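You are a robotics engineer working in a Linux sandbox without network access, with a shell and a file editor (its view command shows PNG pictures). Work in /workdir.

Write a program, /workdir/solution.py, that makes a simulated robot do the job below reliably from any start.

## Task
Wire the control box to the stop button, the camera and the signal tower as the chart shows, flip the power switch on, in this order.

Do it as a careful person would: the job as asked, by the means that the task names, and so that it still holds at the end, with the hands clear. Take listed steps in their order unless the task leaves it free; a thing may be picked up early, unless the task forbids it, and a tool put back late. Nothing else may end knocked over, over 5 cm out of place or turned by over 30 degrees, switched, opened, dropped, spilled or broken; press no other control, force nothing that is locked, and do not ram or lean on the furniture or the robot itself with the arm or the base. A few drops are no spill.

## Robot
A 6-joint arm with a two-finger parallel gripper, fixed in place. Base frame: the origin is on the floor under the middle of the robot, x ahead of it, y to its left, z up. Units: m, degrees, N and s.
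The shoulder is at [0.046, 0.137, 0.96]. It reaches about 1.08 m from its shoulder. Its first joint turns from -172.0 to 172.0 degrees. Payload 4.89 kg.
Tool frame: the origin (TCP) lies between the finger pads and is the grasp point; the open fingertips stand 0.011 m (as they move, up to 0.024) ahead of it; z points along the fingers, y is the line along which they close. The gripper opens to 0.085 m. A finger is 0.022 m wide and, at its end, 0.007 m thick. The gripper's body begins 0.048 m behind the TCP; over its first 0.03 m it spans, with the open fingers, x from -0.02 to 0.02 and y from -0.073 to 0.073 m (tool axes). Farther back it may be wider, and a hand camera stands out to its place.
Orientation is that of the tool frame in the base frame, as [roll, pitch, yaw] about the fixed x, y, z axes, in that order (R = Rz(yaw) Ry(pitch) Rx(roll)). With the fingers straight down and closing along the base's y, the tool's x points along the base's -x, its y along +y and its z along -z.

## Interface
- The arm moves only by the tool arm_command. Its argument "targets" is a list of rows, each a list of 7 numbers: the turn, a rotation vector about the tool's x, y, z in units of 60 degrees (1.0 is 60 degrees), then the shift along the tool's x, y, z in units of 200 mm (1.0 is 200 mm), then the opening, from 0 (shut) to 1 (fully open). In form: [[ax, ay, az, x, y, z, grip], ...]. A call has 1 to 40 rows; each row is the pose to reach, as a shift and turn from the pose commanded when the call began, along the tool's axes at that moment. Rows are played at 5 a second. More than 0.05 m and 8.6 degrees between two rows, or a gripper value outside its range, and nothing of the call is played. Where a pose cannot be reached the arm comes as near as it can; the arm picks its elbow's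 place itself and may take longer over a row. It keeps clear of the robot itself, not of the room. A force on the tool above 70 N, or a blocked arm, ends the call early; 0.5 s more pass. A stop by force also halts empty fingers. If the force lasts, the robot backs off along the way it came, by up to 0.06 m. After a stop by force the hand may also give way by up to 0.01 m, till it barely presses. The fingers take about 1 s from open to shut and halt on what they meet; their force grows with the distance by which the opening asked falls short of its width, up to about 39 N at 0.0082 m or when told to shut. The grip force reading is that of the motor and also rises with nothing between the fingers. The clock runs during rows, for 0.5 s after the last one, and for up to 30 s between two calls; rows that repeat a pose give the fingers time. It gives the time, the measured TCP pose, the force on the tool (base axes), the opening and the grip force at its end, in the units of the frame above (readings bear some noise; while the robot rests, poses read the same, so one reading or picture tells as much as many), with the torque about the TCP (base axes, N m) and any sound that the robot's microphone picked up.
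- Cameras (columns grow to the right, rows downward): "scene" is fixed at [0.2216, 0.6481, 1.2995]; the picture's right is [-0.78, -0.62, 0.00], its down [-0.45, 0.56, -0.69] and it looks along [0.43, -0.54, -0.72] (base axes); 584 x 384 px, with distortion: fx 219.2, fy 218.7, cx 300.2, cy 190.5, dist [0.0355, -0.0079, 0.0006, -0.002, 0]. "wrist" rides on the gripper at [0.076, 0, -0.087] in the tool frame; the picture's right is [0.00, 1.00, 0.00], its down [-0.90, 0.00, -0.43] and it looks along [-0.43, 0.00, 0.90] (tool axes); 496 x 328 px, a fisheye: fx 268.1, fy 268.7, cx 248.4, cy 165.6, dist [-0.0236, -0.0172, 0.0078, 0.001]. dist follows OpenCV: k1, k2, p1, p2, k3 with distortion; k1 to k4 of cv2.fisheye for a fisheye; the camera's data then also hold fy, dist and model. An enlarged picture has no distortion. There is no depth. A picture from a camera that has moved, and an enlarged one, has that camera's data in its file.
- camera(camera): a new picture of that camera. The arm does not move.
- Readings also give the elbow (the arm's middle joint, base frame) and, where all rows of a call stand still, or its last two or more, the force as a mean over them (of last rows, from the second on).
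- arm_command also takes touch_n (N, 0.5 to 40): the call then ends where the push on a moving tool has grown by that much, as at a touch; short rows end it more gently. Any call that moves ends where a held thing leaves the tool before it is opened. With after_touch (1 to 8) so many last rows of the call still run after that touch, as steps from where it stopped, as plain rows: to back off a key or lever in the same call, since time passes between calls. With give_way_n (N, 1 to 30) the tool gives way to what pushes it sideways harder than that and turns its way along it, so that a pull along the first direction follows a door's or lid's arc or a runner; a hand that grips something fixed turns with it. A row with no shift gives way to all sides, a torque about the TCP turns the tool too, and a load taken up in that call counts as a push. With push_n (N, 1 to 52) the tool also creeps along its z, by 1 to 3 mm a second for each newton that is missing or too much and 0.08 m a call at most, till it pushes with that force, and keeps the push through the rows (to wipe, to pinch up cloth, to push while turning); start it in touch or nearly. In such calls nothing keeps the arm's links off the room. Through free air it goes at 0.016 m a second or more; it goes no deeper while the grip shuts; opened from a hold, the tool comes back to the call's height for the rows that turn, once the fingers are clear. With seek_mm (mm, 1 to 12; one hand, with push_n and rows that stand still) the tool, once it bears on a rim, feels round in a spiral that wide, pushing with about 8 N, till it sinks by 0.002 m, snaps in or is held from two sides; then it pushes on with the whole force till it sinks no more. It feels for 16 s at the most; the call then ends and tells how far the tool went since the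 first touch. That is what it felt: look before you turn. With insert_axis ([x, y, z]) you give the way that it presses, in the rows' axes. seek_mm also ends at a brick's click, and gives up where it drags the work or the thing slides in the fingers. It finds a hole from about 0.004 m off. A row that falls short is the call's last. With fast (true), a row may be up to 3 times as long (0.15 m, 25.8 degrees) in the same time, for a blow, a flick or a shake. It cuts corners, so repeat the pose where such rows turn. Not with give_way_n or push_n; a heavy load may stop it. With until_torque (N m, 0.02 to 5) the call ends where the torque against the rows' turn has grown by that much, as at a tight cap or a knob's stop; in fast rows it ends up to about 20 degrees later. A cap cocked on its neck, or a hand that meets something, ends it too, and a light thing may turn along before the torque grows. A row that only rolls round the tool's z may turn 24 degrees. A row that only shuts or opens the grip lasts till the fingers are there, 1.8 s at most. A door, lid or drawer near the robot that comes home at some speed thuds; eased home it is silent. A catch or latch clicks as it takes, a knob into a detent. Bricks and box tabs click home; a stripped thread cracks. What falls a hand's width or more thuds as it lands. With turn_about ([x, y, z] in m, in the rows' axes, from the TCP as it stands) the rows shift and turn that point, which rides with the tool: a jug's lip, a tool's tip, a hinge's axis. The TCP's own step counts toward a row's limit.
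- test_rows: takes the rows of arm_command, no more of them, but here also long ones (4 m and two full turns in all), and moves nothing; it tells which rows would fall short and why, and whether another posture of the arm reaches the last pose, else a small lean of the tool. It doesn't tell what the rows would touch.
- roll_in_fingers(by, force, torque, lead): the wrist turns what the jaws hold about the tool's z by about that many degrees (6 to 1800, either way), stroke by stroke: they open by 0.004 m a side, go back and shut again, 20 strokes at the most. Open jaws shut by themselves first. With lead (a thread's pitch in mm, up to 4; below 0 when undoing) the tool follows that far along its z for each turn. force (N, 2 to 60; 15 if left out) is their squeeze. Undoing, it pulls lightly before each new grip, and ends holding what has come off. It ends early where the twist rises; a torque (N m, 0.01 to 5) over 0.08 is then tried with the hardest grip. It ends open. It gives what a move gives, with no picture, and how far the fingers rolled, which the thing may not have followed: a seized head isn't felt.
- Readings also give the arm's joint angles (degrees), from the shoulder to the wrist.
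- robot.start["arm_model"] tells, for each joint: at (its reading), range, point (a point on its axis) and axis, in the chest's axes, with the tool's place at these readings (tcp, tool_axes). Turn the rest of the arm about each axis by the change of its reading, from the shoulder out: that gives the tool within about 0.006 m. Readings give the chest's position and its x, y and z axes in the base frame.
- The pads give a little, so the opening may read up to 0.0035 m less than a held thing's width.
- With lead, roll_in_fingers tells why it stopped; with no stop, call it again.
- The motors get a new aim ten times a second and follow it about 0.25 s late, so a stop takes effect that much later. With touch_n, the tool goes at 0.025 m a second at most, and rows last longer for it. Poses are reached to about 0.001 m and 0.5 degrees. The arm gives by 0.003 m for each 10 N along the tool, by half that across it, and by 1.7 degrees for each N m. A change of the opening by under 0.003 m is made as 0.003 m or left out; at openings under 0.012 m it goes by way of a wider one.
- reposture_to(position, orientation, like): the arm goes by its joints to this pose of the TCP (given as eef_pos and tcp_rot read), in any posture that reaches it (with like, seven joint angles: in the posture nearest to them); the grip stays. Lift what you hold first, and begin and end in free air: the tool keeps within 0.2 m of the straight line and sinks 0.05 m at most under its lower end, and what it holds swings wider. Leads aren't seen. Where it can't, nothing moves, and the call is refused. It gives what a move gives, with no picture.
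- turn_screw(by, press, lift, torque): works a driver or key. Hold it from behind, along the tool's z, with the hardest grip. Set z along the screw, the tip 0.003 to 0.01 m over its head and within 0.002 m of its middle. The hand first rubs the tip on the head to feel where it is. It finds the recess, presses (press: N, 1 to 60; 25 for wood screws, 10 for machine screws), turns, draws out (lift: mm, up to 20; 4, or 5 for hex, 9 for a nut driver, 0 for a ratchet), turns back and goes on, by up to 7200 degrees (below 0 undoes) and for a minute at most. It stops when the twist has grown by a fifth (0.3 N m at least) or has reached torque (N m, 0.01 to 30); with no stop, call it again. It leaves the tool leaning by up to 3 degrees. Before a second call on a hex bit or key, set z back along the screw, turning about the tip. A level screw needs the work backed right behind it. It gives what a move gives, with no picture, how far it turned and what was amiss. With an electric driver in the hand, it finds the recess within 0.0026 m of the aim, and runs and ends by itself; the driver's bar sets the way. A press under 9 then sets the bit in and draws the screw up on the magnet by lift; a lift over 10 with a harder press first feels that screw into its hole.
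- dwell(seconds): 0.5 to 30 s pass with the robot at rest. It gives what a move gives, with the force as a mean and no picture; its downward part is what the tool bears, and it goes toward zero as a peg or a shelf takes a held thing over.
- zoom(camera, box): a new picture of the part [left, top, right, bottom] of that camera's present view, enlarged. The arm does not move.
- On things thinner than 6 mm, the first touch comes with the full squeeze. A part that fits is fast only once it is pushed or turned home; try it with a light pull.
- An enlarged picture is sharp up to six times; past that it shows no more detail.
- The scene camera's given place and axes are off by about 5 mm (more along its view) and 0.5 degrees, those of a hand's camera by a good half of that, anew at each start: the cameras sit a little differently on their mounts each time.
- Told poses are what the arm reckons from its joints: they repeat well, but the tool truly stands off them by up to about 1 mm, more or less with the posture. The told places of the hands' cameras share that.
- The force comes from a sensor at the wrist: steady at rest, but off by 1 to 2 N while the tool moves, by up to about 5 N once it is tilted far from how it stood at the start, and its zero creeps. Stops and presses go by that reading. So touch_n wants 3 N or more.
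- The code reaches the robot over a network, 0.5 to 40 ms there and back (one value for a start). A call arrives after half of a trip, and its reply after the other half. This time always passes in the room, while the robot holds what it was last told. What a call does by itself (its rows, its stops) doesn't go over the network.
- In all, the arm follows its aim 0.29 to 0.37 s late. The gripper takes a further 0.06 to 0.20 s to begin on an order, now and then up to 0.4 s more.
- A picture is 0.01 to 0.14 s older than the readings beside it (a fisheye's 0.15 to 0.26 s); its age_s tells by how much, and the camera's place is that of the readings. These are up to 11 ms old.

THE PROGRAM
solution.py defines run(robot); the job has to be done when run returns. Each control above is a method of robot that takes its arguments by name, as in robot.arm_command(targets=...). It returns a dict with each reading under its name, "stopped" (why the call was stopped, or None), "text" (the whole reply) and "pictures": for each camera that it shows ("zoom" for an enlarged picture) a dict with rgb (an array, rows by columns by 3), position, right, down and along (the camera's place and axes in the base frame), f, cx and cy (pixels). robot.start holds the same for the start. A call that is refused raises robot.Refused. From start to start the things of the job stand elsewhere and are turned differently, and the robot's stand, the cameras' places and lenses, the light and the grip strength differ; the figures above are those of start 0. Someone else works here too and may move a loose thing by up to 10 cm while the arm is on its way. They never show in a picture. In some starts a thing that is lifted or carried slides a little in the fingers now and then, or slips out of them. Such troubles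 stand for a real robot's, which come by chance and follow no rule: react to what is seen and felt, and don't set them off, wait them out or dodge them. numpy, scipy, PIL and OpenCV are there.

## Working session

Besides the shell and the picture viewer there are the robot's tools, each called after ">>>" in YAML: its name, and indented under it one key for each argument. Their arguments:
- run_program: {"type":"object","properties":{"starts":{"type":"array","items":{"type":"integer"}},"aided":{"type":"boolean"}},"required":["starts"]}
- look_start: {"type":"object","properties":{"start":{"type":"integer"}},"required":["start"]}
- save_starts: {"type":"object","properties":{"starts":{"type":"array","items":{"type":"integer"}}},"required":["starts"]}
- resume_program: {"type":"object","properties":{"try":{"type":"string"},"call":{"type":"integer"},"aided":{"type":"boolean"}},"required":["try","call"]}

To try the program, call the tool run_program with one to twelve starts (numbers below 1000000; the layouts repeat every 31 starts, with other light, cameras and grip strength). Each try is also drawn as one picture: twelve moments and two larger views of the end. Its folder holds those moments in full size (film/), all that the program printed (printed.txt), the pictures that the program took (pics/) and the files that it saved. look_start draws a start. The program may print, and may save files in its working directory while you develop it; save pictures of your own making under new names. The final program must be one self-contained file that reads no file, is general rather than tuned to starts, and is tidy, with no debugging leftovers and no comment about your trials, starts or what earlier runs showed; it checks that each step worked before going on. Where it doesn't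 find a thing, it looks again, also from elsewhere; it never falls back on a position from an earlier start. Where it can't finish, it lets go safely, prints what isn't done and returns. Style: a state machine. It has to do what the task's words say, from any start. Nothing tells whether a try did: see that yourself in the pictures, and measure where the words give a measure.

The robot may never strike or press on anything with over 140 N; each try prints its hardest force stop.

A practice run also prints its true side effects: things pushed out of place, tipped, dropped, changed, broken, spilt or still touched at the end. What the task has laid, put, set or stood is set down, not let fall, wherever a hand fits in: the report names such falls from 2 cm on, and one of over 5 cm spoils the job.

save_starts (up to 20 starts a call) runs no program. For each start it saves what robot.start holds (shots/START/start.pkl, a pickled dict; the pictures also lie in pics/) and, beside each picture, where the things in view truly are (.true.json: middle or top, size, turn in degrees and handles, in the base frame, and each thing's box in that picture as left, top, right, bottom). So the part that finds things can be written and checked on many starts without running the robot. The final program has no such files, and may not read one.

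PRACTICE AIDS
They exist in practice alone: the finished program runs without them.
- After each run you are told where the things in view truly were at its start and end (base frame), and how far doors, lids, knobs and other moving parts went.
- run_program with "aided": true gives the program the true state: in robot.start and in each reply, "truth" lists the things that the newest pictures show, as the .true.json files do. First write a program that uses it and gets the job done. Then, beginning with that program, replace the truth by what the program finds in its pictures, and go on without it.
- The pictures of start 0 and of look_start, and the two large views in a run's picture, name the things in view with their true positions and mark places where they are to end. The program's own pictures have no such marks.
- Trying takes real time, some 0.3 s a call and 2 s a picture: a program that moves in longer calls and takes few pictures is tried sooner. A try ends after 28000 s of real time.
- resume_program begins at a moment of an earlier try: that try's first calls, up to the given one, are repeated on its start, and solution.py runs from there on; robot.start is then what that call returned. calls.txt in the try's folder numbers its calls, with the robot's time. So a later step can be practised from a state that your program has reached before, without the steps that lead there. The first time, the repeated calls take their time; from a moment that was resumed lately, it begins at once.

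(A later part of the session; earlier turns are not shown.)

View /workdir/tmp/a.png

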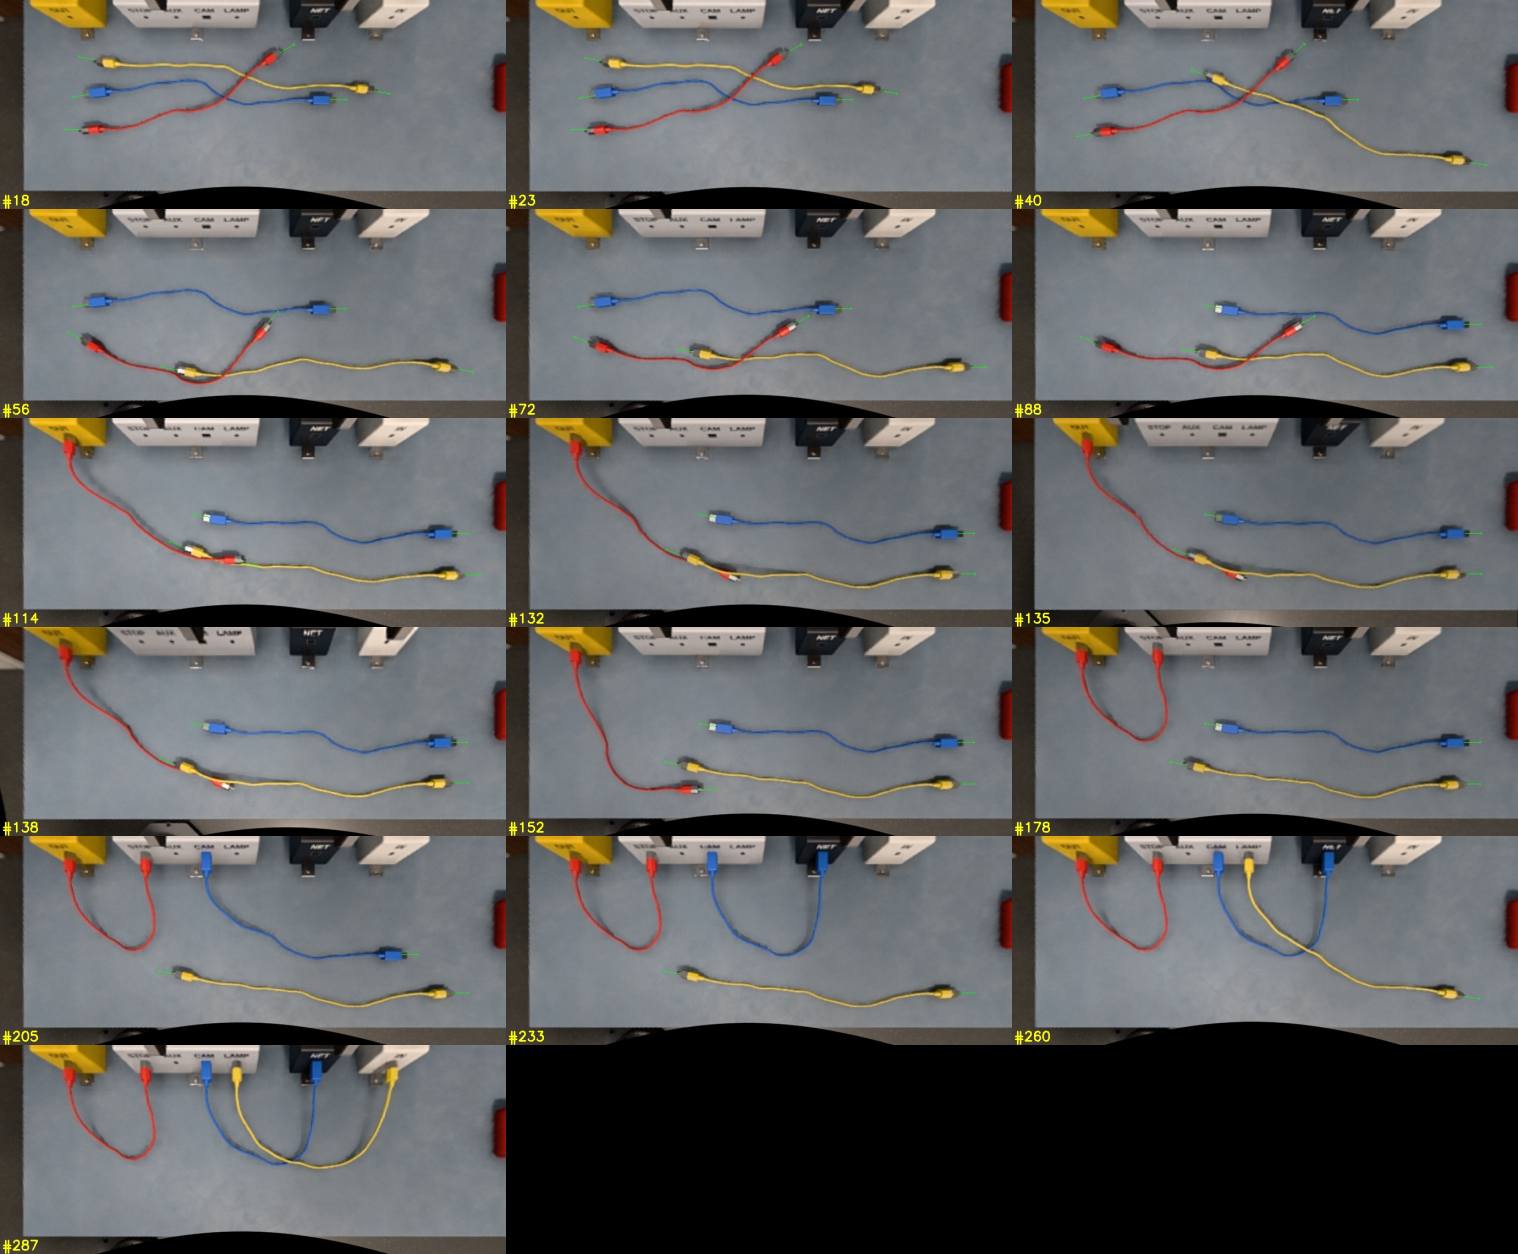

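```bash
cd /workdir; cat dev/p1_base.py dev/p2_arm.py
```

```text
"""Wire the control box to the stop button, the camera and the signal tower, then switch it on.

The job is a state machine (class Job). Most places are given in the rig frame: its origin is on
the table, on the line of the devices' front faces, in front of the power switch; x runs along the
row of devices from the stop button to the tower, y points into the sockets and z up.
Lengths are in metres and angles in degrees.
"""
from collections import Counter, namedtuple
from dataclasses import dataclass, replace
from functools import lru_cache
from itertools import chain, cycle, product

import cv2
import numpy as np
from scipy import ndimage
from scipy.optimize import least_squares
from scipy.spatial.transform import Rotation

X, Y, Z = np.eye(3)

# The chart: each lead with its two sockets, left to right, in the order of the job.
WIRING = {"red": ("OUT", "STOP"), "blue": ("CAM", "NET"), "yellow": ("LAMP", "IN")}

# The devices' build. The sockets are searched for around these places, and then measured.
SOCKET_X = {"OUT": -0.265, "STOP": -0.140, "AUX": -0.090, "CAM": -0.040, "LAMP": 0.010,
            "NET": 0.140, "IN": 0.265}
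SOCKET_Z = 0.040
ROCKER = np.array([0.0, 0.037, 0.079])
DEVICES = np.array([
    [[-0.300, 0.000, 0.0], [-0.230, 0.070, 0.072]],      # stop button
    [[-0.286, 0.014, 0.0], [-0.244, 0.056, 0.105]],      # its mushroom
    [[-0.175, 0.000, 0.0], [0.045, 0.075, 0.072]],       # control box
    [[-0.014, 0.028, 0.0], [0.014, 0.046, 0.083]],       # its rocker
    [[0.107, 0.000, 0.0], [0.173, 0.066, 0.072]],        # camera
    [[0.099, 0.018, 0.095], [0.181, 0.046, 0.123]],      # its head
    [[0.232, 0.000, 0.0], [0.298, 0.066, 0.072]],        # signal tower
    [[0.242, 0.010, 0.0], [0.288, 0.056, 0.187]],        # its lamps
])
TABS = np.array([[[x - 0.010, -0.020, 0.0], [x + 0.010, 0.0, 0.005]]
                 for x in (-0.265, -0.065, 0.140, 0.265)])


class Setback(Exception):
    """A step did not work out; the job goes on from a safe state."""


def unit(v):
    return v / np.linalg.norm(v, axis=-1, keepdims=True)


def wrap(angle):
    return (angle + 180.0) % 360.0 - 180.0


def level(heading):
    """The level unit vector with this heading."""
    return np.array([np.cos(np.radians(heading)), np.sin(np.radians(heading)), 0.0])


def heading_of(v):
    return float(np.degrees(np.arctan2(v[1], v[0])))


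def turn(heading=0.0, pitch=0.0, roll=0.0):
    """Axes of a thing whose x points along the heading, raised by pitch and rolled about itself."""
    return Rotation.from_euler("xyz", [roll, -pitch, heading], degrees=True).as_matrix()


def corners(box):
    return np.array(list(product(*np.transpose(box))))


@dataclass(frozen=True)
class Frame:
    """A level frame, given in the base frame."""
    origin: np.ndarray
    yaw: float

    @property
    def axes(self):
        return turn(self.yaw)

    def to_base(self, points):
        return np.asarray(points) @ self.axes.T + self.origin

    def from_base(self, points):
        return (np.asarray(points) - self.origin) @ self.axes


BASE = Frame(np.zeros(3), 0.0)


# ---------------------------------------------------------------------------------- pictures

class View:
    """A picture with its camera, placed in some frame."""

    def __init__(self, picture, frame=BASE, mount=np.zeros(6)):
        """mount: shift and rotation vector, in the camera's axes, that correct its told pose."""
        self.picture = picture
        self.rgb = np.ascontiguousarray(picture["rgb"])
        told = np.column_stack([picture["right"], picture["down"], picture["along"]])
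        self.position = frame.from_base(picture["position"] + told @ mount[:3])
        self.axes = frame.axes.T @ told @ Rotation.from_rotvec(mount[3:]).as_matrix()
        self.focal = np.array([picture["f"], picture.get("fy", picture["f"])])
        self.centre = np.array([picture["cx"], picture["cy"]])
        self.dist = np.asarray(picture.get("dist", np.zeros(5)), float)
        self.fisheye = picture.get("model") == "fisheye"

    def project(self, points):
        """Pixels of points (any shape that ends in 3); far outside for points behind the camera."""
        x, y, z = np.moveaxis((np.asarray(points) - self.position) @ self.axes, -1, 0)
        if self.fisheye:
            radius = np.maximum(np.hypot(x, y), 1e-9)
            angle = np.minimum(np.arctan2(radius, z), 1.5)
            scale = angle * np.polyval([*self.dist[3::-1], 1.0], angle ** 2) / radius
            u, v = x * scale, y * scale
        else:
            k1, k2, p1, p2, k3 = self.dist
            u, v = x / np.maximum(z, 1e-6), y / np.maximum(z, 1e-6)
            r2 = np.minimum(u * u + v * v, 4.0)
            scale = 1 + k1 * r2 + k2 * r2 ** 2 + k3 * r2 ** 3
            u, v = (u * scale + 2 * p1 * u * v + p2 * (r2 + 2 * u * u),
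                    v * scale + 2 * p2 * u * v + p1 * (r2 + 2 * v * v))
        return np.clip(np.stack([u, v], -1) * self.focal + self.centre, -1e4, 1e4)

    def grain(self, point):
        """The size of a pixel at a point."""
        return np.linalg.norm(point - self.position) / self.focal[0]

    def rays(self, pixels):
        flat = ((np.asarray(pixels, float) - self.centre) / self.focal).reshape(1, -1, 2)
        undistort = cv2.fisheye.undistortPoints if self.fisheye else cv2.undistortPoints
        flat = undistort(flat, np.eye(3), self.dist).reshape(-1, 2)
        return unit(np.column_stack([flat, np.ones(len(flat))]) @ self.axes.T)

    def shows(self, points, margin=2):
        pixels = self.project(points)
        size = np.array(self.rgb.shape[1::-1])
        return np.all((pixels >= margin) & (pixels < size - 1 - margin), axis=-1)

    def sample(self, points, image=None):
        """The picture, or an image of its size, read at a grid (rows, columns, 3) of points."""
        pixels = self.project(points).astype(np.float32)
        image = self.rgb if image is None else image
        return cv2.remap(image.astype(np.float32), pixels[..., 0], pixels[..., 1], cv2.INTER_LINEAR)

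    def shadow(self, solids, grow=0):
        """Mask of the pixels covered by convex solids, each given by its corners."""
        mask = np.zeros(self.rgb.shape[:2], np.uint8)
        for solid in solids:
            middles = (solid[:, None] + solid[None]).reshape(-1, 3) / 2
            cv2.fillConvexPoly(mask, cv2.convexHull(np.int32(self.project(middles).round())), 1)
        return cv2.dilate(mask, np.ones((2 * grow + 1,) * 2, np.uint8)) > 0


def plane(origin, across, up, xs, ys):
    """A grid of points: one column for each of xs, one row for each of ys."""
    return origin + np.asarray(xs)[None, :, None] * across + np.asarray(ys)[:, None, None] * up


# ------------------------------------------------------------------------------ finding the rig

RIG_MARKS = [("red", (-0.265, 0.035, 0.097)), ("yellow", (-0.265, 0.030, 0.042)),
             ("green", (0.000, 0.037, 0.078)), ("green", (0.265, 0.033, 0.117)),
             ("yellow", (0.265, 0.033, 0.142)), ("red", (0.265, 0.033, 0.168))]
RIG_FACES = ([("yellow", (x, *yz)) for x in (-0.288, -0.242) for yz in ((0.0, 0.03), (0.01, 0.07))]
             + [("pale", (x, 0.02, 0.07)) for x in (-0.16, -0.12, -0.08, -0.04, 0.03)]
             + [("dark", (x, 0.01, 0.05)) for x in (0.12, 0.14, 0.16)]
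             + [("pale", (x, 0.005, 0.065)) for x in (0.242, 0.288)])


def paint_masks(rgb):
    """Where the picture shows each of the devices' paints."""
    hue, saturation, value = np.moveaxis(cv2.cvtColor(rgb, cv2.COLOR_RGB2HSV).astype(int), -1, 0)
    bright = np.percentile(value, 97)
    vivid = (saturation > 125) & (value > 0.25 * bright)
    return {"red": vivid & ((hue < 8) | (hue > 172)),
            "yellow": vivid & (hue > 13) & (hue < 35),
            "green": (saturation > 80) & (value > 0.18 * bright) & (hue > 48) & (hue < 84),
            "pale": (saturation < 85) & (value > 0.5 * bright),
            "dark": value < 0.36 * bright}


def blob_centres(mask, most=40):
    _, _, stats, centres = cv2.connectedComponentsWithStats(mask.astype(np.uint8), connectivity=4)
    area, extent = stats[1:, 4], stats[1:, 2:4].max(axis=1)
    compact = np.flatnonzero((area >= 3) & (area > 0.2 * extent ** 2))
    return centres[1:][compact[np.argsort(-area[compact])][:most]]


def frames_through(view, ray_a, mark_a, ray_b, mark_b):
    """The level frames that put two marks on their two rays."""
    if max(ray_a[2], ray_b[2]) > -0.08:
        return
    slope_a, slope_b = ray_a / -ray_a[2], ray_b / -ray_b[2]
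    spread, offset = (slope_b - slope_a)[:2], (slope_a * mark_a[2] - slope_b * mark_b[2])[:2]
    apart = (mark_b - mark_a)[:2]
    powers = [spread @ spread, 2 * spread @ offset, offset @ offset - apart @ apart]
    for height in np.roots(powers):
        if np.isreal(height) and 0.2 < height.real < 1.2:
            yaw = heading_of(spread * height.real + offset) - heading_of(apart)
            place = view.position + slope_a * (height.real - mark_a[2])
            yield Frame(place - turn(yaw) @ mark_a, yaw)


def find_rig(picture):
    """The rig frame from the coloured parts of the devices, or None if they are not in view."""
    view = View(picture)
    masks = paint_masks(view.rgb)
    blobs = {paint: blob_centres(masks[paint]) for paint in ("red", "yellow", "green")}
    if not all(len(found) for found in blobs.values()):
        return None
    rays = {paint: view.rays(found) for paint, found in blobs.items()}
    near = {paint: ndimage.binary_dilation(mask) for paint, mask in masks.items()}
    probes = RIG_MARKS + RIG_FACES
    places = np.array([place for _, place in probes])

    def agreement(frame):
        points = frame.to_base(places)
        if not 0.4 < frame.origin[2] < 1.1 or np.linalg.norm(frame.origin[:2]) > 1.4:
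            return 0.0
        hits = [shown and near[paint][v, u] for (paint, _), shown, (u, v)
                in zip(probes, view.shows(points), view.project(points).round().astype(int))]
        return (np.mean(hits[:len(RIG_MARKS)]) + np.mean(hits[len(RIG_MARKS):])) / 2

    guesses = [frame for a, b in ((0, 3), (0, 2), (1, 3), (1, 5))
               for ray_a, ray_b in product(rays[probes[a][0]], rays[probes[b][0]])
               for frame in frames_through(view, ray_a, places[a], ray_b, places[b])]
    best = max(guesses, key=agreement, default=None)
    if best is None or agreement(best) < 0.72:
        return None

    def misses(state):
        pixels = view.project(Frame(state[:3], state[3]).to_base(places[:len(RIG_MARKS)]))
        nearest = [blobs[paint][np.argmin(np.linalg.norm(blobs[paint] - pixel, axis=1))]
                   for (paint, _), pixel in zip(RIG_MARKS, pixels)]
        return np.ravel(pixels - nearest)

    state = least_squares(misses, [*best.origin, best.yaw], loss="cauchy", f_scale=1.5,
                          x_scale=[0.01, 0.01, 0.01, 1.0]).x
    return Frame(state[:3], wrap(state[3]))


# ------------------------------------------------------------------------------------ the arm
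# The hand's axes: x ahead (away from its camera), y the closing line, z back along the fingers.

TOOL_TO_HAND = np.diag([-1.0, 1.0, -1.0])
FULL_OPENING = 0.085
FINGER_REACH = 0.0244
FINGER_HALF_WIDTH = 0.011
CAMERA_PLACE = np.array([-0.076, 0.0, 0.087])
CAMERA_LINE = unit(np.array([0.43, 0.0, -0.90]))


class OutOfReach(Setback):
    pass


@dataclass(frozen=True)
class Pose:
    """The TCP's place and the hand's attitude: tilt swings the fingers ahead, lean to the left."""
    position: np.ndarray
    heading: float
    tilt: float = 0.0
    lean: float = 0.0

    @property
    def axes(self):
        return turn(self.heading, 0.0, self.lean) @ turn(0.0, self.tilt)

    @classmethod
    def from_axes(cls, position, axes):
        heading, lean, dip = Rotation.from_matrix(axes).as_euler("ZXY", degrees=True)
        return cls(position, heading, -dip, lean)

    @classmethod
    def putting(cls, hand_point, at, heading, tilt=0.0, lean=0.0):
        """The pose that brings a point given in the hand's axes to a place."""
        pose = cls(np.asarray(at, float), heading, tilt, lean)
        return pose.shifted(-pose.axes @ hand_point)

    @classmethod
    def looking(cls, at, distance, heading, tilt):
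        return cls.putting(CAMERA_PLACE + distance * CAMERA_LINE, at, heading, tilt)

    @property
    def lowest(self):
        """The height of the lowest edge of the shut fingertips."""
        edges = [(side * FINGER_HALF_WIDTH, 0.0, -FINGER_REACH) for side in (-1, 1)]
        return self.place(edges)[:, 2].min()

    def shifted(self, by):
        return replace(self, position=self.position + by)

    def raised_to(self, height):
        return self.shifted(Z * max(0.0, height - self.position[2]))

    def place(self, hand_points):
        return np.asarray(hand_points) @ self.axes.T + self.position

    def towards(self, other, share):
        """The pose part of the way to another; headings are taken as they are, unwrapped."""
        pairs = zip(vars(self).values(), vars(other).values())
        return Pose(*(a + (b - a) * share for a, b in pairs))


HAND = Pose(np.zeros(3), 0.0)


def finger_outline(opening, side):
    """Convex solids, in the hand's axes, that hold one finger and its links."""
    inner = opening / 2
    tip = -FINGER_REACH + 0.013 * (opening / FULL_OPENING) ** 2.5
    stations = [(0.011, inner, inner + 0.008, tip),
                (0.012, inner, inner + 0.016, tip + 0.020),
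                (0.016, inner, inner + 0.020, tip + 0.036),
                (0.020, 0.0, inner + 0.033, tip + 0.050),
                (0.020, 0.0, 0.062 + 0.13 * opening, 0.070),
                (0.020, 0.0, 0.055, 0.095)]
    rings = [np.array([(x, side * y, z) for x in (-half, half) for y in (near, far)])
             for half, near, far, z in stations]
    return [np.vstack(pair) for pair in zip(rings, rings[1:])]


@lru_cache(maxsize=64)
def hand_balls(opening):
    """Centres (hand's axes) and radii of balls that trace the hand and its camera."""
    slices = [cut for side in (-1, 1) for solid in finger_outline(opening, side)
              for cut in np.linspace(solid[:4], solid[4:], 2 + int(np.ptp(solid[:, 2]) / 0.005))]
    backs = [np.linspace(cut[1], cut[3], 5)[1:-1] for cut in slices]
    balls = [(*point, 0.0) for point in np.vstack(slices + backs)]
    balls += [(0.0, 0.0, z, 0.040) for z in (0.112, 0.14, 0.17, 0.20)] + [(0.0, 0.0, 0.24, 0.055)]
    balls += [(-0.080, y, 0.096, 0.025) for y in (-0.01, 0.01)] + [(-0.055, 0.0, 0.125, 0.02)]
    balls = np.array(balls)
    return balls[:, :3], balls[:, 3]


def clearance(pose, opening, boxes):
    """The least gap between the hand and boxes that lie square to the frame."""
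    centres, radii = hand_balls(opening)
    points = pose.place(centres)[:, None]
    beyond = np.maximum(boxes[:, 0] - points, points - boxes[:, 1])
    gaps = np.linalg.norm(np.maximum(beyond, 0), axis=2) + np.minimum(beyond.max(axis=2), 0)
    return float((gaps - radii[:, None]).min())


# The angles of the arm's first and last joint, how much farther it could stretch, and the height of
# the forearm's end.
Posture = namedtuple("Posture", "swing roll spare forearm_height")


class Arm:
    """Moves the hand through poses given in self.frame, and keeps track of what was commanded."""

    def __init__(self, robot):
        self.robot = robot
        self.frame = BASE
        self.reply = robot.start
        self.sounds = []
        self.opening = min(robot.start["gripper_width"], FULL_OPENING)
        self.commanded = self.reading()
        model = robot.start["arm_model"]
        points, axes = np.array(model["point"]), np.array(model["axis"])
        self.shoulder = np.array([*points[0, :2], points[1, 2]]) + robot.start["chest position"]
        self.arm_length = sum(np.linalg.norm(np.cross(points[a] - points[b], axes[1]))
                              for a, b in ((3, 1), (4, 3)))
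        self.wrist_link = abs((points[6] - points[5]) @ axes[5])
        self.wrist_offset = (points[6] - points[0]) @ axes[1]
        self.wrist_to_tcp = abs((model["tcp"] - points[5]) @ axes[6])

    def reading(self):
        axes = Rotation.from_euler("xyz", self.reply["tcp_rot"], degrees=True).as_matrix()
        return np.array(self.reply["eef_pos"]), axes @ TOOL_TO_HAND

    def in_frame(self, position, axes):
        return Pose.from_axes(self.frame.from_base(position), self.frame.axes.T @ axes)

    @property
    def pose(self):
        return self.in_frame(*self.commanded)

    @property
    def measured(self):
        return self.in_frame(*self.reading())

    @property
    def force(self):
        return np.array(self.reply.get("mean force", self.reply["wrist_force"])) @ self.frame.axes

    @property
    def width(self):
        return self.reply["gripper_width"]

    def heard(self, sound):
        return any(sound in heard for heard in self.sounds)

    def posture(self, pose):
        ahead, _, up = (self.frame.axes @ pose.axes).T
        wrist = self.frame.to_base(pose.position) + up * self.wrist_to_tcp - self.shoulder
        radius = max(np.hypot(*wrist[:2]), 0.2)
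        swing = heading_of(wrist) - np.degrees(np.arcsin(self.wrist_offset / radius))
        sideways = level(swing + 90.0)
        outward = unit(np.cross(sideways, up))
        forearm = wrist - self.wrist_link * outward - self.wrist_offset * sideways
        stretch = np.linalg.norm(forearm)
        roll = np.degrees(np.arctan2(np.cross(ahead, outward) @ up, ahead @ outward))
        return Posture(swing, roll, self.arm_length - stretch if stretch > 0.17 else 0.0,
                       self.frame.from_base(self.shoulder + forearm)[2])

    def reaches(self, pose, spare=0.010):
        posture = self.posture(pose)
        return abs(posture.roll) < 171.0 and posture.spare > spare

    def way(self, waypoints, step):
        """The poses of the rows through the waypoints; the hand turns as its last joint allows."""
        poses = [self.pose]
        for goal in waypoints:
            here = poses[-1]
            before, after = self.posture(here), self.posture(goal)
            rough = here.heading + wrap(after.swing - before.swing) - (after.roll - before.roll)
            goal = replace(goal, heading=rough + wrap(goal.heading - rough))
            angle = (np.hypot(goal.heading - here.heading, goal.tilt - here.tilt)
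                     + abs(goal.lean - here.lean))
            length = np.linalg.norm(goal.position - here.position)
            count = int(max(1, np.ceil(length / step), np.ceil(angle / min(7.5, 500 * step))))
            poses += [here.towards(goal, (k + 1) / count) for k in range(count)]
        return poses[1:]

    def move(self, *waypoints, opening=None, step=0.04, rest=0, touch=None):
        """Goes through the waypoints, then rests for some rows. Tells whether a touch ended it."""
        if opening is not None:
            self.opening = float(np.clip(opening, 0.0, FULL_OPENING))
        poses = self.way(waypoints or [self.pose], step)
        poses += poses[-1:] * rest
        while poses:
            first = self.pose
            turned = np.cumsum(np.abs(wrap(np.diff([pose.heading for pose in [first] + poses]))))
            count = min(40, np.searchsorted(turned, 140.0))
            if self.play(poses[:count], touch):
                return True
            poses = poses[count:]
        return False

    def play(self, poses, touch):
        """One call of arm_command."""
        start, start_axes = self.commanded
        tool = start_axes @ TOOL_TO_HAND
        goals = [(self.frame.to_base(pose.position), self.frame.axes @ pose.axes) for pose in poses]
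        rows = [[*Rotation.from_matrix(tool.T @ axes @ TOOL_TO_HAND).as_rotvec(degrees=True) / 60.0,
                 *tool.T @ (position - start) / 0.2, self.opening / FULL_OPENING]
                for position, axes in goals]
        options = {"touch_n": touch} if touch else {}
        self.reply = self.robot.arm_command(targets=np.array(rows).tolist(), **options)
        self.sounds.append(str(self.reply.get("heard", "")))
        stop = self.reply["stopped"] or ""
        if "as much as was asked" in stop:
            self.commanded = self.nearest_on([self.commanded] + goals)
            return True
        if stop or "out of reach" in self.reply["text"]:
            self.commanded = self.reading()
            raise Setback(stop) if stop else OutOfReach("a pose was out of reach")
        self.commanded = goals[-1]
        return False

    def nearest_on(self, goals):
        """The pose on the line through the goals that is nearest to the measured one."""
        position, axes = self.reading()
        best = (np.inf, position, axes)
        for (a, a_axes), (b, b_axes) in zip(goals, goals[1:]):
            share = np.clip((position - a) @ (b - a) / max((b - a) @ (b - a), 1e-12), 0.0, 1.0)
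            between = a_axes @ Rotation.from_rotvec(
                Rotation.from_matrix(a_axes.T @ b_axes).as_rotvec() * share).as_matrix()
            miss = (np.linalg.norm(a + (b - a) * share - position)
                    + 0.05 * np.linalg.norm(between - axes))
            if miss < best[0]:
                best = (miss, a + (b - a) * share, between)
        return best[1:]

    def go(self, *waypoints, **options):
        """A move through free air that ends at rest, and is checked against the readings."""
        if self.move(*waypoints, rest=2, **options):
            raise Setback("something holds the hand back")
        (aim, aim_axes), (position, axes) = self.commanded, self.reading()
        if np.linalg.norm(aim - position) > 0.0025 or np.linalg.norm(aim_axes - axes) > 0.025:
            goal = self.pose
            self.commanded = position, axes
            self.move(goal, rest=2, step=0.01)

    def set_opening(self, opening):
        self.move(opening=opening, rest=3)
```

```bash
cd /workdir; cat dev/p3_sockets.py dev/p4_leads.py
```

```text
# ---------------------------------------------------------------------------------- sockets

FACE_GRAIN = 0.00025
MOUNT_SPREAD = np.array([0.003, 0.003, 0.005, 0.005, 0.005, 0.005])
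Sighting = namedtuple("Sighting", "socket picture pixel")


def socket_pattern(socket, blur):
    """How a socket looks on its face: a dark hole, or on the black camera a bright rim."""
    x, z = np.meshgrid(*(np.arange(-n, n + 1) * FACE_GRAIN for n in (40, 30)))
    if socket in WIRING["blue"]:
        beyond = np.maximum(abs(x) - 0.0062, abs(z) - 0.0043)
    else:
        beyond = np.hypot(x, z) - 0.0032
    pattern = (beyond > 0) & (beyond < 0.0009) if socket == "NET" else beyond > 0
    return cv2.GaussianBlur(pattern.astype(np.float32), (0, 0), blur / FACE_GRAIN)


def peak_of(scores):
    """The row, column (both finer than a cell) and height of the peak, or None at the border."""
    row, column = np.unravel_index(np.argmax(scores), scores.shape)
    if not (0 < row < scores.shape[0] - 1 and 0 < column < scores.shape[1] - 1):
        return None
    fine = [(c - a) / (2 * (2 * b - a - c) + 1e-12) for a, b, c
            in (scores[row - 1:row + 2, column], scores[row, column - 1:column + 2])]
    return row + fine[0], column + fine[1], scores[row, column]


def sight_socket(view, socket, near, span):
    """Where on the face the view shows this socket, within span of a guess; else None."""
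    ray = near - view.position
    if not view.shows(near, 12) or unit(ray)[1] < 0.45 or np.linalg.norm(ray) > 0.36:
        return None
    cells = int(span / FACE_GRAIN)
    grid = plane(near, X, Z, *(np.arange(-n - cells, n + cells + 1) * FACE_GRAIN for n in (40, 30)))
    blur = max(0.0003, 0.7 * np.linalg.norm(ray) / view.focal[0])
    face = cv2.GaussianBlur(view.sample(grid)[..., 1], (0, 0), 1.0)
    peak = peak_of(cv2.matchTemplate(face, socket_pattern(socket, blur), cv2.TM_CCOEFF_NORMED))
    if peak is None or peak[2] < (0.55 if socket == "NET" else 0.8):
        return None
    return near + ((peak[1] - cells) * X + (peak[0] - cells) * Z) * FACE_GRAIN


class Survey:
    """Fits the rig frame, the sockets and the hand camera's mount to pictures of the sockets."""

    def __init__(self, rough):
        self.rough = self.frame = rough
        self.mount = np.zeros(6)
        self.sockets = {name: np.array([x, 0.0, SOCKET_Z]) for name, x in SOCKET_X.items()}
        self.built = np.array(list(self.sockets.values()))
        self.pictures, self.sightings = [], []
        self.table_height = None

    def view(self, picture):
        return View(picture, self.frame, self.mount)

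    def sight(self, span):
        self.sightings = []
        for picture, (name, near) in product(self.pictures, self.sockets.items()):
            view = self.view(picture)
            place = sight_socket(view, name, near, span)
            if place is not None:
                self.sightings.append(Sighting(name, picture, view.project(place)))

    def add(self, picture):
        self.pictures.append(picture)
        for span in (0.016, 0.004):
            self.sight(span)
            self.fit()

    def fit(self):
        names = list(self.sockets)

        def misses(state):
            frame, mount = Frame(state[:3], state[3]), state[4:10]
            sockets = state[10:].reshape(-1, 3)
            views = {id(picture): View(picture, frame, mount) for picture in self.pictures}
            seen = [(views[id(s.picture)].project(sockets[names.index(s.socket)]) - s.pixel) / 0.4
                    for s in self.sightings]
            felt = 0.0 if self.table_height is None else (state[2] - self.table_height) / 0.0004
            return np.hstack([*seen, felt, (state[:3] - self.rough.origin) / 0.03,
                              (state[3] - self.rough.yaw) / 3.0, mount / MOUNT_SPREAD,
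                              np.ravel((sockets - self.built) / [0.003, 0.0005, 0.0005])])

        start = np.hstack([self.frame.origin, self.frame.yaw, self.mount, *self.sockets.values()])
        scale = np.full(len(start), 0.001)
        scale[3] = 0.1
        state = least_squares(misses, start, x_scale=scale, loss="soft_l1", f_scale=2.0,
                              max_nfev=25).x
        self.frame, self.mount = Frame(state[:3], state[3]), state[4:10]
        self.sockets = dict(zip(names, state[10:].reshape(-1, 3)))

    def seldom_seen(self):
        counted = [sighting.socket for sighting in self.sightings]
        return [name for name in self.sockets if counted.count(name) < 2]


# ------------------------------------------------------------------------------------ plugs
# A plug's axes: x towards its tip, z up; the origin is where the fingers take it.

TAIL, BODY_REAR, BODY_FRONT = -0.0215, -0.0115, 0.0185
CORD_RADIUS = 0.002


def ring(x, radius, count=16):
    angles = (np.arange(count) + 0.5) * 2 * np.pi / count
    return np.column_stack([np.full(count, x), radius * np.cos(angles), radius * np.sin(angles)])


@dataclass(frozen=True)
class PlugKind:
    width: float
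    height: float
    pin: float
    round_pin: bool
    painted: np.ndarray

    @property
    def solids(self):
        """The coloured parts: body and boot."""
        return [self.painted, np.vstack([ring(BODY_REAR, 0.0042), ring(TAIL - 0.0004, 0.0030)])]


BARREL_PLUG = PlugKind(0.0148, 0.0148, 0.009, True, np.vstack(
    [ring(BODY_REAR, 0.0072), ring(BODY_REAR + 0.0006, 0.0077), ring(0.0065, 0.0077)]))
FLAT_PLUG = PlugKind(0.016, 0.013, 0.013, False, np.vstack(
    [corners(np.array([[BODY_REAR, -0.008, -0.0065], [BODY_FRONT, 0.008, 0.0065]])
             + np.outer([1, -1], 1 - axis) * 0.0008) for axis in np.eye(3)]))

LeadKind = namedtuple("LeadKind", "plug cord_length hue saturation")
LEADS = {"red": LeadKind(BARREL_PLUG, 0.310, 2.0, 0.85),
         "blue": LeadKind(FLAT_PLUG, 0.362, 218.0, 0.62),
         "yellow": LeadKind(BARREL_PLUG, 0.420, 44.0, 0.85)}


@dataclass(frozen=True)
class Plug:
    colour: str
    position: np.ndarray
    axes: np.ndarray

    @classmethod
    def lying(cls, colour, place, heading):
        return cls(colour, np.array([*place[:2], LEADS[colour].plug.height / 2]), turn(heading))

    @classmethod
    def seated(cls, colour, socket):
        return cls(colour, socket - BODY_FRONT * Y, turn(90.0))

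    @property
    def kind(self):
        return LEADS[self.colour].plug

    @property
    def heading(self):
        return heading_of(self.axes[:, 0])

    @property
    def pitch(self):
        return float(np.degrees(np.arcsin(self.axes[2, 0])))

    @property
    def tip(self):
        return self.place(X * (BODY_FRONT + self.kind.pin))

    @property
    def box(self):
        """The box, square to the frame, that holds the plug."""
        half = self.kind.width / 2
        points = self.place(corners([[TAIL, -half, -half], [BODY_FRONT, half, half]]))
        return np.array([points.min(axis=0), points.max(axis=0)])

    @property
    def footprint(self):
        """Points all over the plug, its metal parts too."""
        half = self.kind.width / 2
        body = plane(0.0, X, Y, np.linspace(BODY_REAR, BODY_FRONT, 7), (-half, 0.0, half))
        return np.vstack([self.place(body.reshape(-1, 3)), self.tip])

    def place(self, points):
        return np.asarray(points) @ self.axes.T + self.position

    def nudged(self, change, pivot):
        """The plug shifted and turned (its own axes) about a point on its axis."""
        turned = Rotation.from_rotvec(change[3:], degrees=True).as_matrix()
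        shift = change[:3] + pivot * (X - turned @ X)
        return Plug(self.colour, self.place(shift), self.axes @ turned)

    def carried(self, before, after):
        """Where the plug is once the hand that holds it has gone from one pose to another."""
        turned = after.axes @ before.axes.T
        return Plug(self.colour, after.position + turned @ (self.position - before.position),
                    turned @ self.axes)


def lead_tints(rgb, neutral, evenly_lit=False):
    """How fully each pixel shows each lead's colour; neutral is the colour of the table top.

    evenly_lit: weighs the colour against the table's brightness, so that gloss does not pale it.
    """
    gains = np.float32(neutral.mean() / neutral)
    balanced = cv2.GaussianBlur(rgb.astype(np.float32), (0, 0), 0.6) * gains
    hue = cv2.cvtColor(balanced, cv2.COLOR_RGB2HSV)[..., 0]
    value = neutral.mean() if evenly_lit else balanced.max(axis=2)
    saturation = np.ptp(balanced, axis=2) / (value + 10.0)
    return {colour: (saturation / lead.saturation) ** 1.5 * (abs(wrap(hue - lead.hue)) < 21.0)
            for colour, lead in LEADS.items()}


def beyond_outline(pixels, solid_pixels):
    """How far pixels lie outside the convex hull of others; below zero inside it."""
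    hull = cv2.convexHull(np.float32(solid_pixels), returnPoints=False).ravel()
    edges = solid_pixels[np.roll(hull, -1)] - solid_pixels[hull]
    normals = unit(edges[:, ::-1] * [1, -1] + 1e-12)
    return (pixels @ normals.T - np.sum(solid_pixels[hull] * normals, axis=1)).max(axis=1)


PlugFit = namedtuple("PlugFit", "plug overlap")
# How far a plug may be from where it is expected: shifts along and turns about its own axes, and
# the point on its axis that it turns about.
Leeway = namedtuple("Leeway", "spread pivot")
LYING = Leeway([0.010, 0.010, 0.001, 3.0, 4.0, 15.0], 0.0)
HELD = Leeway([0.0015, 0.002, 0.0015, 0.1, 7.0, 0.1], 0.0)
SEATED = Leeway([0.004, 0.001, 0.0003, 1.0, 1.0, 1.0], 0.0)
HANGING = Leeway([0.003, 0.0007, 0.0007, 1.0, 15.0, 12.0], BODY_FRONT + 0.008)


def plug_mask(view, tint, guess):
    """The pixels of a plug's colour, glossy ones too, without cords and other thin things."""
    tint, value = cv2.GaussianBlur(tint, (0, 0), 1.0), cv2.blur(view.rgb, (3, 3)).max(axis=2)
    around = guess.place(corners([[-0.022, -0.016, 0.0], [0.022, 0.016, 0.0]]))
    own = (tint > 0.5) & view.shadow([around])
    if not own.any():
        return own
    full = np.percentile(tint[own], 80)
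    bright = value > 0.9 * np.median(value[own & (tint >= full)])
    mask = ndimage.binary_fill_holes(tint > np.where(bright, 0.22, 0.6) * full)
    radius = (CORD_RADIUS + 0.00055) / view.grain(guess.place(TAIL * X))
    return ndimage.distance_transform_edt(ndimage.distance_transform_edt(mask) <= radius) <= radius


def fit_plug(view, tints, guess, leeway, pads=()):
    """Fits a plug's outline to its colour in a picture, within about the leeway of a guess.

    pads: the solids that hold the plug; they mirror its colour, so the outline there is left out.
    """
    grain, solids = view.grain(guess.position), guess.kind.solids
    mask = plug_mask(view, tints[guess.colour], guess)
    unsure = view.shadow(pads, grow=int(0.002 / grain))
    foreign = [tint > 0.6 for colour, tint in tints.items() if colour != guess.colour]
    foreign = ndimage.binary_opening(np.any(foreign, axis=0), iterations=2)
    edge = (ndimage.binary_erosion(mask, border_value=1) ^ mask) & ~unsure
    beside_foreign = edge & ndimage.binary_dilation(foreign, iterations=4)
    if not pads and beside_foreign.sum() < 0.25 * edge.sum():
        edge &= ~beside_foreign
    pixels = np.argwhere(edge)[::2, ::-1].astype(float)

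    def gaps(change, among):
        plug = guess.nudged(change * leeway.spread, leeway.pivot)
        beyond = [beyond_outline(among, view.project(plug.place(solid))) for solid in solids]
        return grain * (0.5 + np.min(beyond, axis=0))

    def misses(change, among, tolerance):
        weight = np.sqrt(40.0 / len(among))
        return np.hstack([weight * np.arctan(gaps(change, among) / tolerance), change])

    change = np.zeros(6)
    for reach, tolerance in ((0.012, 0.005), (0.012, 0.002), (0.004, 0.001), (0.002, 0.0005)):
        near = pixels[gaps(change, pixels) < reach]
        if len(near) < 20:
            return PlugFit(guess, 0.0)
        change = least_squares(misses, change, args=(near, tolerance), max_nfev=20).x
    plug = guess.nudged(change * leeway.spread, leeway.pivot)
    outline = view.shadow([plug.place(solid) for solid in solids])
    judged = ndimage.binary_dilation(outline, iterations=int(0.003 / grain)) & ~foreign & ~unsure
    fit_plug.mask = mask  # dev
    both, either = (mask & outline)[judged].sum(), (mask | outline)[judged].sum()
    return PlugFit(plug, both / max(1, either))


# ---------------------------------------------------------------------------- the table top

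TABLE = np.array([[-0.372, -0.294], [0.462, 0.080]])
MAP_GRAIN = 0.002
CORD_STEP = 0.005
MAP_POINTS = plane(Z * 0.005, X, Y, *(np.arange(low, high, MAP_GRAIN) for low, high in TABLE.T))


def plug_scores(paint, kind, heading):
    """High where a map shows a plug's body with this heading: a cord behind it and none ahead."""
    cells = np.arange(-24, 25) * MAP_GRAIN
    along, across, _ = np.moveaxis(plane(0.0, X, Y, cells, cells) @ turn(heading), -1, 0)
    front = kind.painted[:, 0].max()
    body = (along > BODY_REAR) & (along < front)

    def weighed(*parts):
        weights = np.float32(sum(weight * part / part.sum() for weight, part in parts))
        return cv2.filter2D(np.float32(paint), -1, weights, borderType=cv2.BORDER_CONSTANT)

    sides = [weighed((1.0, body & (abs(across - side) < 0.0022))) for side in (-0.0045, 0.0045)]
    return np.minimum(*sides) + weighed(
        (0.4, (along > TAIL - 0.014) & (along < BODY_REAR - 0.003) & (abs(across) < 0.0022)),
        (-0.4, body & (abs(abs(across) - 0.013) < 0.003)),
        (-0.4, (along > front + 0.003) & (along < front + 0.024) & (abs(across) < 0.006)))


def piece_sizes(mask):
    """For each cell on or near a mask, how many of the mask's cells hang together with it."""
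    pieces, _ = ndimage.label(ndimage.binary_dilation(mask, iterations=4))
    return np.bincount(pieces[mask], minlength=1)[pieces]


class TableMap:
    """What an overview shows of the leads: their loose plugs, and where their cords run."""

    def __init__(self, view, neutral, seated):
        """seated: for each socket, the plug that was put into it."""
        self.view = view
        self.tints = tints = lead_tints(view.rgb, neutral, evenly_lit=True)
        self.seated = {socket: plug for socket, plug in seated.items() if self.shows(plug)}
        hidden = view.shadow([corners(box) for box in (*DEVICES, TABS[0])], grow=3)
        hidden |= view.shadow([corners(plug.box) for plug in self.seated.values()], grow=3)
        seen = view.shows(MAP_POINTS) & (view.sample(MAP_POINTS, hidden) < 0.5)
        self.paint = {colour: np.clip((view.sample(MAP_POINTS, tint) - 0.13) / 0.5, 0.0, 1.0) * seen
                      for colour, tint in tints.items()}
        self.plugs = {colour: self.find_plugs(colour) for colour in LEADS}

    def shows(self, plug):
        body = self.view.shadow([plug.place(plug.kind.painted)])
        return self.tints[plug.colour][body].mean() > 0.25

    def open_sockets(self, colour):
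        return [socket for socket in WIRING[colour] if socket not in self.seated]

    def tint_at(self, colour, points):
        return self.view.sample(points[None], self.tints[colour])[0]

    def shade(self, colour, points):
        cells = (np.asarray(points)[..., :2] - TABLE[0]) / MAP_GRAIN
        return ndimage.map_coordinates(self.paint[colour], [cells[..., 1], cells[..., 0]], order=1)

    def find_plugs(self, colour):
        """The lead's loose plugs, from left to right."""
        plugs, wanted = [], len(self.open_sockets(colour))
        if not wanted:
            return plugs
        headings = np.arange(0.0, 360.0, 10.0)
        scores = np.array([plug_scores(self.paint[colour], LEADS[colour].plug, heading)
                           for heading in headings])
        while len(plugs) < wanted and scores.max() > 0.85:
            index, *cell = np.unravel_index(np.argmax(scores), scores.shape)
            place = MAP_POINTS[tuple(cell)]
            ways = [Plug.lying(colour, place, headings[index] + flip) for flip in (0.0, 180.0)]
            lengths = [min(len(self.cord_from(way)), 12) for way in ways]
            log('   plug?', colour, np.round(place[:2], 3), headings[index], round(float(scores.max()), 2), lengths)  # dev
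            if min(lengths) < 12:
                plugs.append(ways[np.argmax(lengths)])
            scores[:, np.linalg.norm(MAP_POINTS - place, axis=2) < 0.035] = 0.0
        return sorted(plugs, key=lambda plug: plug.position[0])

    def correct(self, plug):
        """Puts a plug that was measured from close by in the place of the nearest one."""
        plugs = self.plugs[plug.colour]
        plugs[np.argmin([np.linalg.norm(old.position - plug.position) for old in plugs])] = plug

    def lost_end(self, colour):
        """A stand-in for a plug that is out of sight; it lies where its cord is last seen."""
        painted = self.paint[colour] > 0.5
        if not painted.any():
            raise Setback(f"the {colour} lead is not in sight")
        sizes = piece_sizes(painted)
        cord = sizes == sizes.max()
        known = [plug for plug in (*self.plugs[colour], *self.seated.values())
                 if plug.colour == colour]
        away = np.linalg.norm(MAP_POINTS - (known[0].position if known else 0.0), axis=2)
        reached = front = cord & (away == away[cord].min())
        while front.any():
            end = MAP_POINTS[front][0]
            front = ndimage.binary_dilation(reached, mask=cord) & ~reached
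            reached = reached | front
        near, last = (MAP_POINTS[painted & (np.linalg.norm(MAP_POINTS - end, axis=2) < radius)]
                      .mean(axis=0) for radius in (0.04, 0.014))
        return Plug.lying(colour, last - TAIL * unit(last - near + 1e-9), heading_of(last - near))

    def cord_from(self, plug):
        """Points along the cord, from the plug's tail on, as far as it can be followed."""
        points, heading, lost = [plug.place(TAIL * X)], plug.heading + 180.0, 0
        bends = np.arange(-36.0, 37.0, 3.0)
        while len(points) * CORD_STEP < LEADS[plug.colour].cord_length and lost * CORD_STEP < 0.04:
            ways = np.array([level(heading + bend) for bend in bends])
            ahead = ways[:, None] * np.linspace(0.003, 0.014 + lost * CORD_STEP, 8)[:, None]
            shades = self.shade(plug.colour, points[-1] + ahead).mean(axis=1)
            heading += bends[np.argmax(shades - 0.1 * (bends / 36.0) ** 2)]
            points.append(points[-1] + CORD_STEP * level(heading))
            lost = 0 if self.shade(plug.colour, points[-1:])[0] > 0.2 else lost + 1
        return np.array(points[:len(points) - lost]) * [1, 1, 0] + CORD_RADIUS * Z

    def covered_by(self, colour):
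        """The places that a lead covers, also under another; specks are only reflections."""
        painted = self.paint[colour] > 0.5
        return np.vstack([MAP_POINTS[painted & (piece_sizes(painted) > 25)],
                          *(plug.footprint for plug in self.plugs[colour]),
                          *(self.cord_from(plug) for plug in self.plugs[colour])])
```

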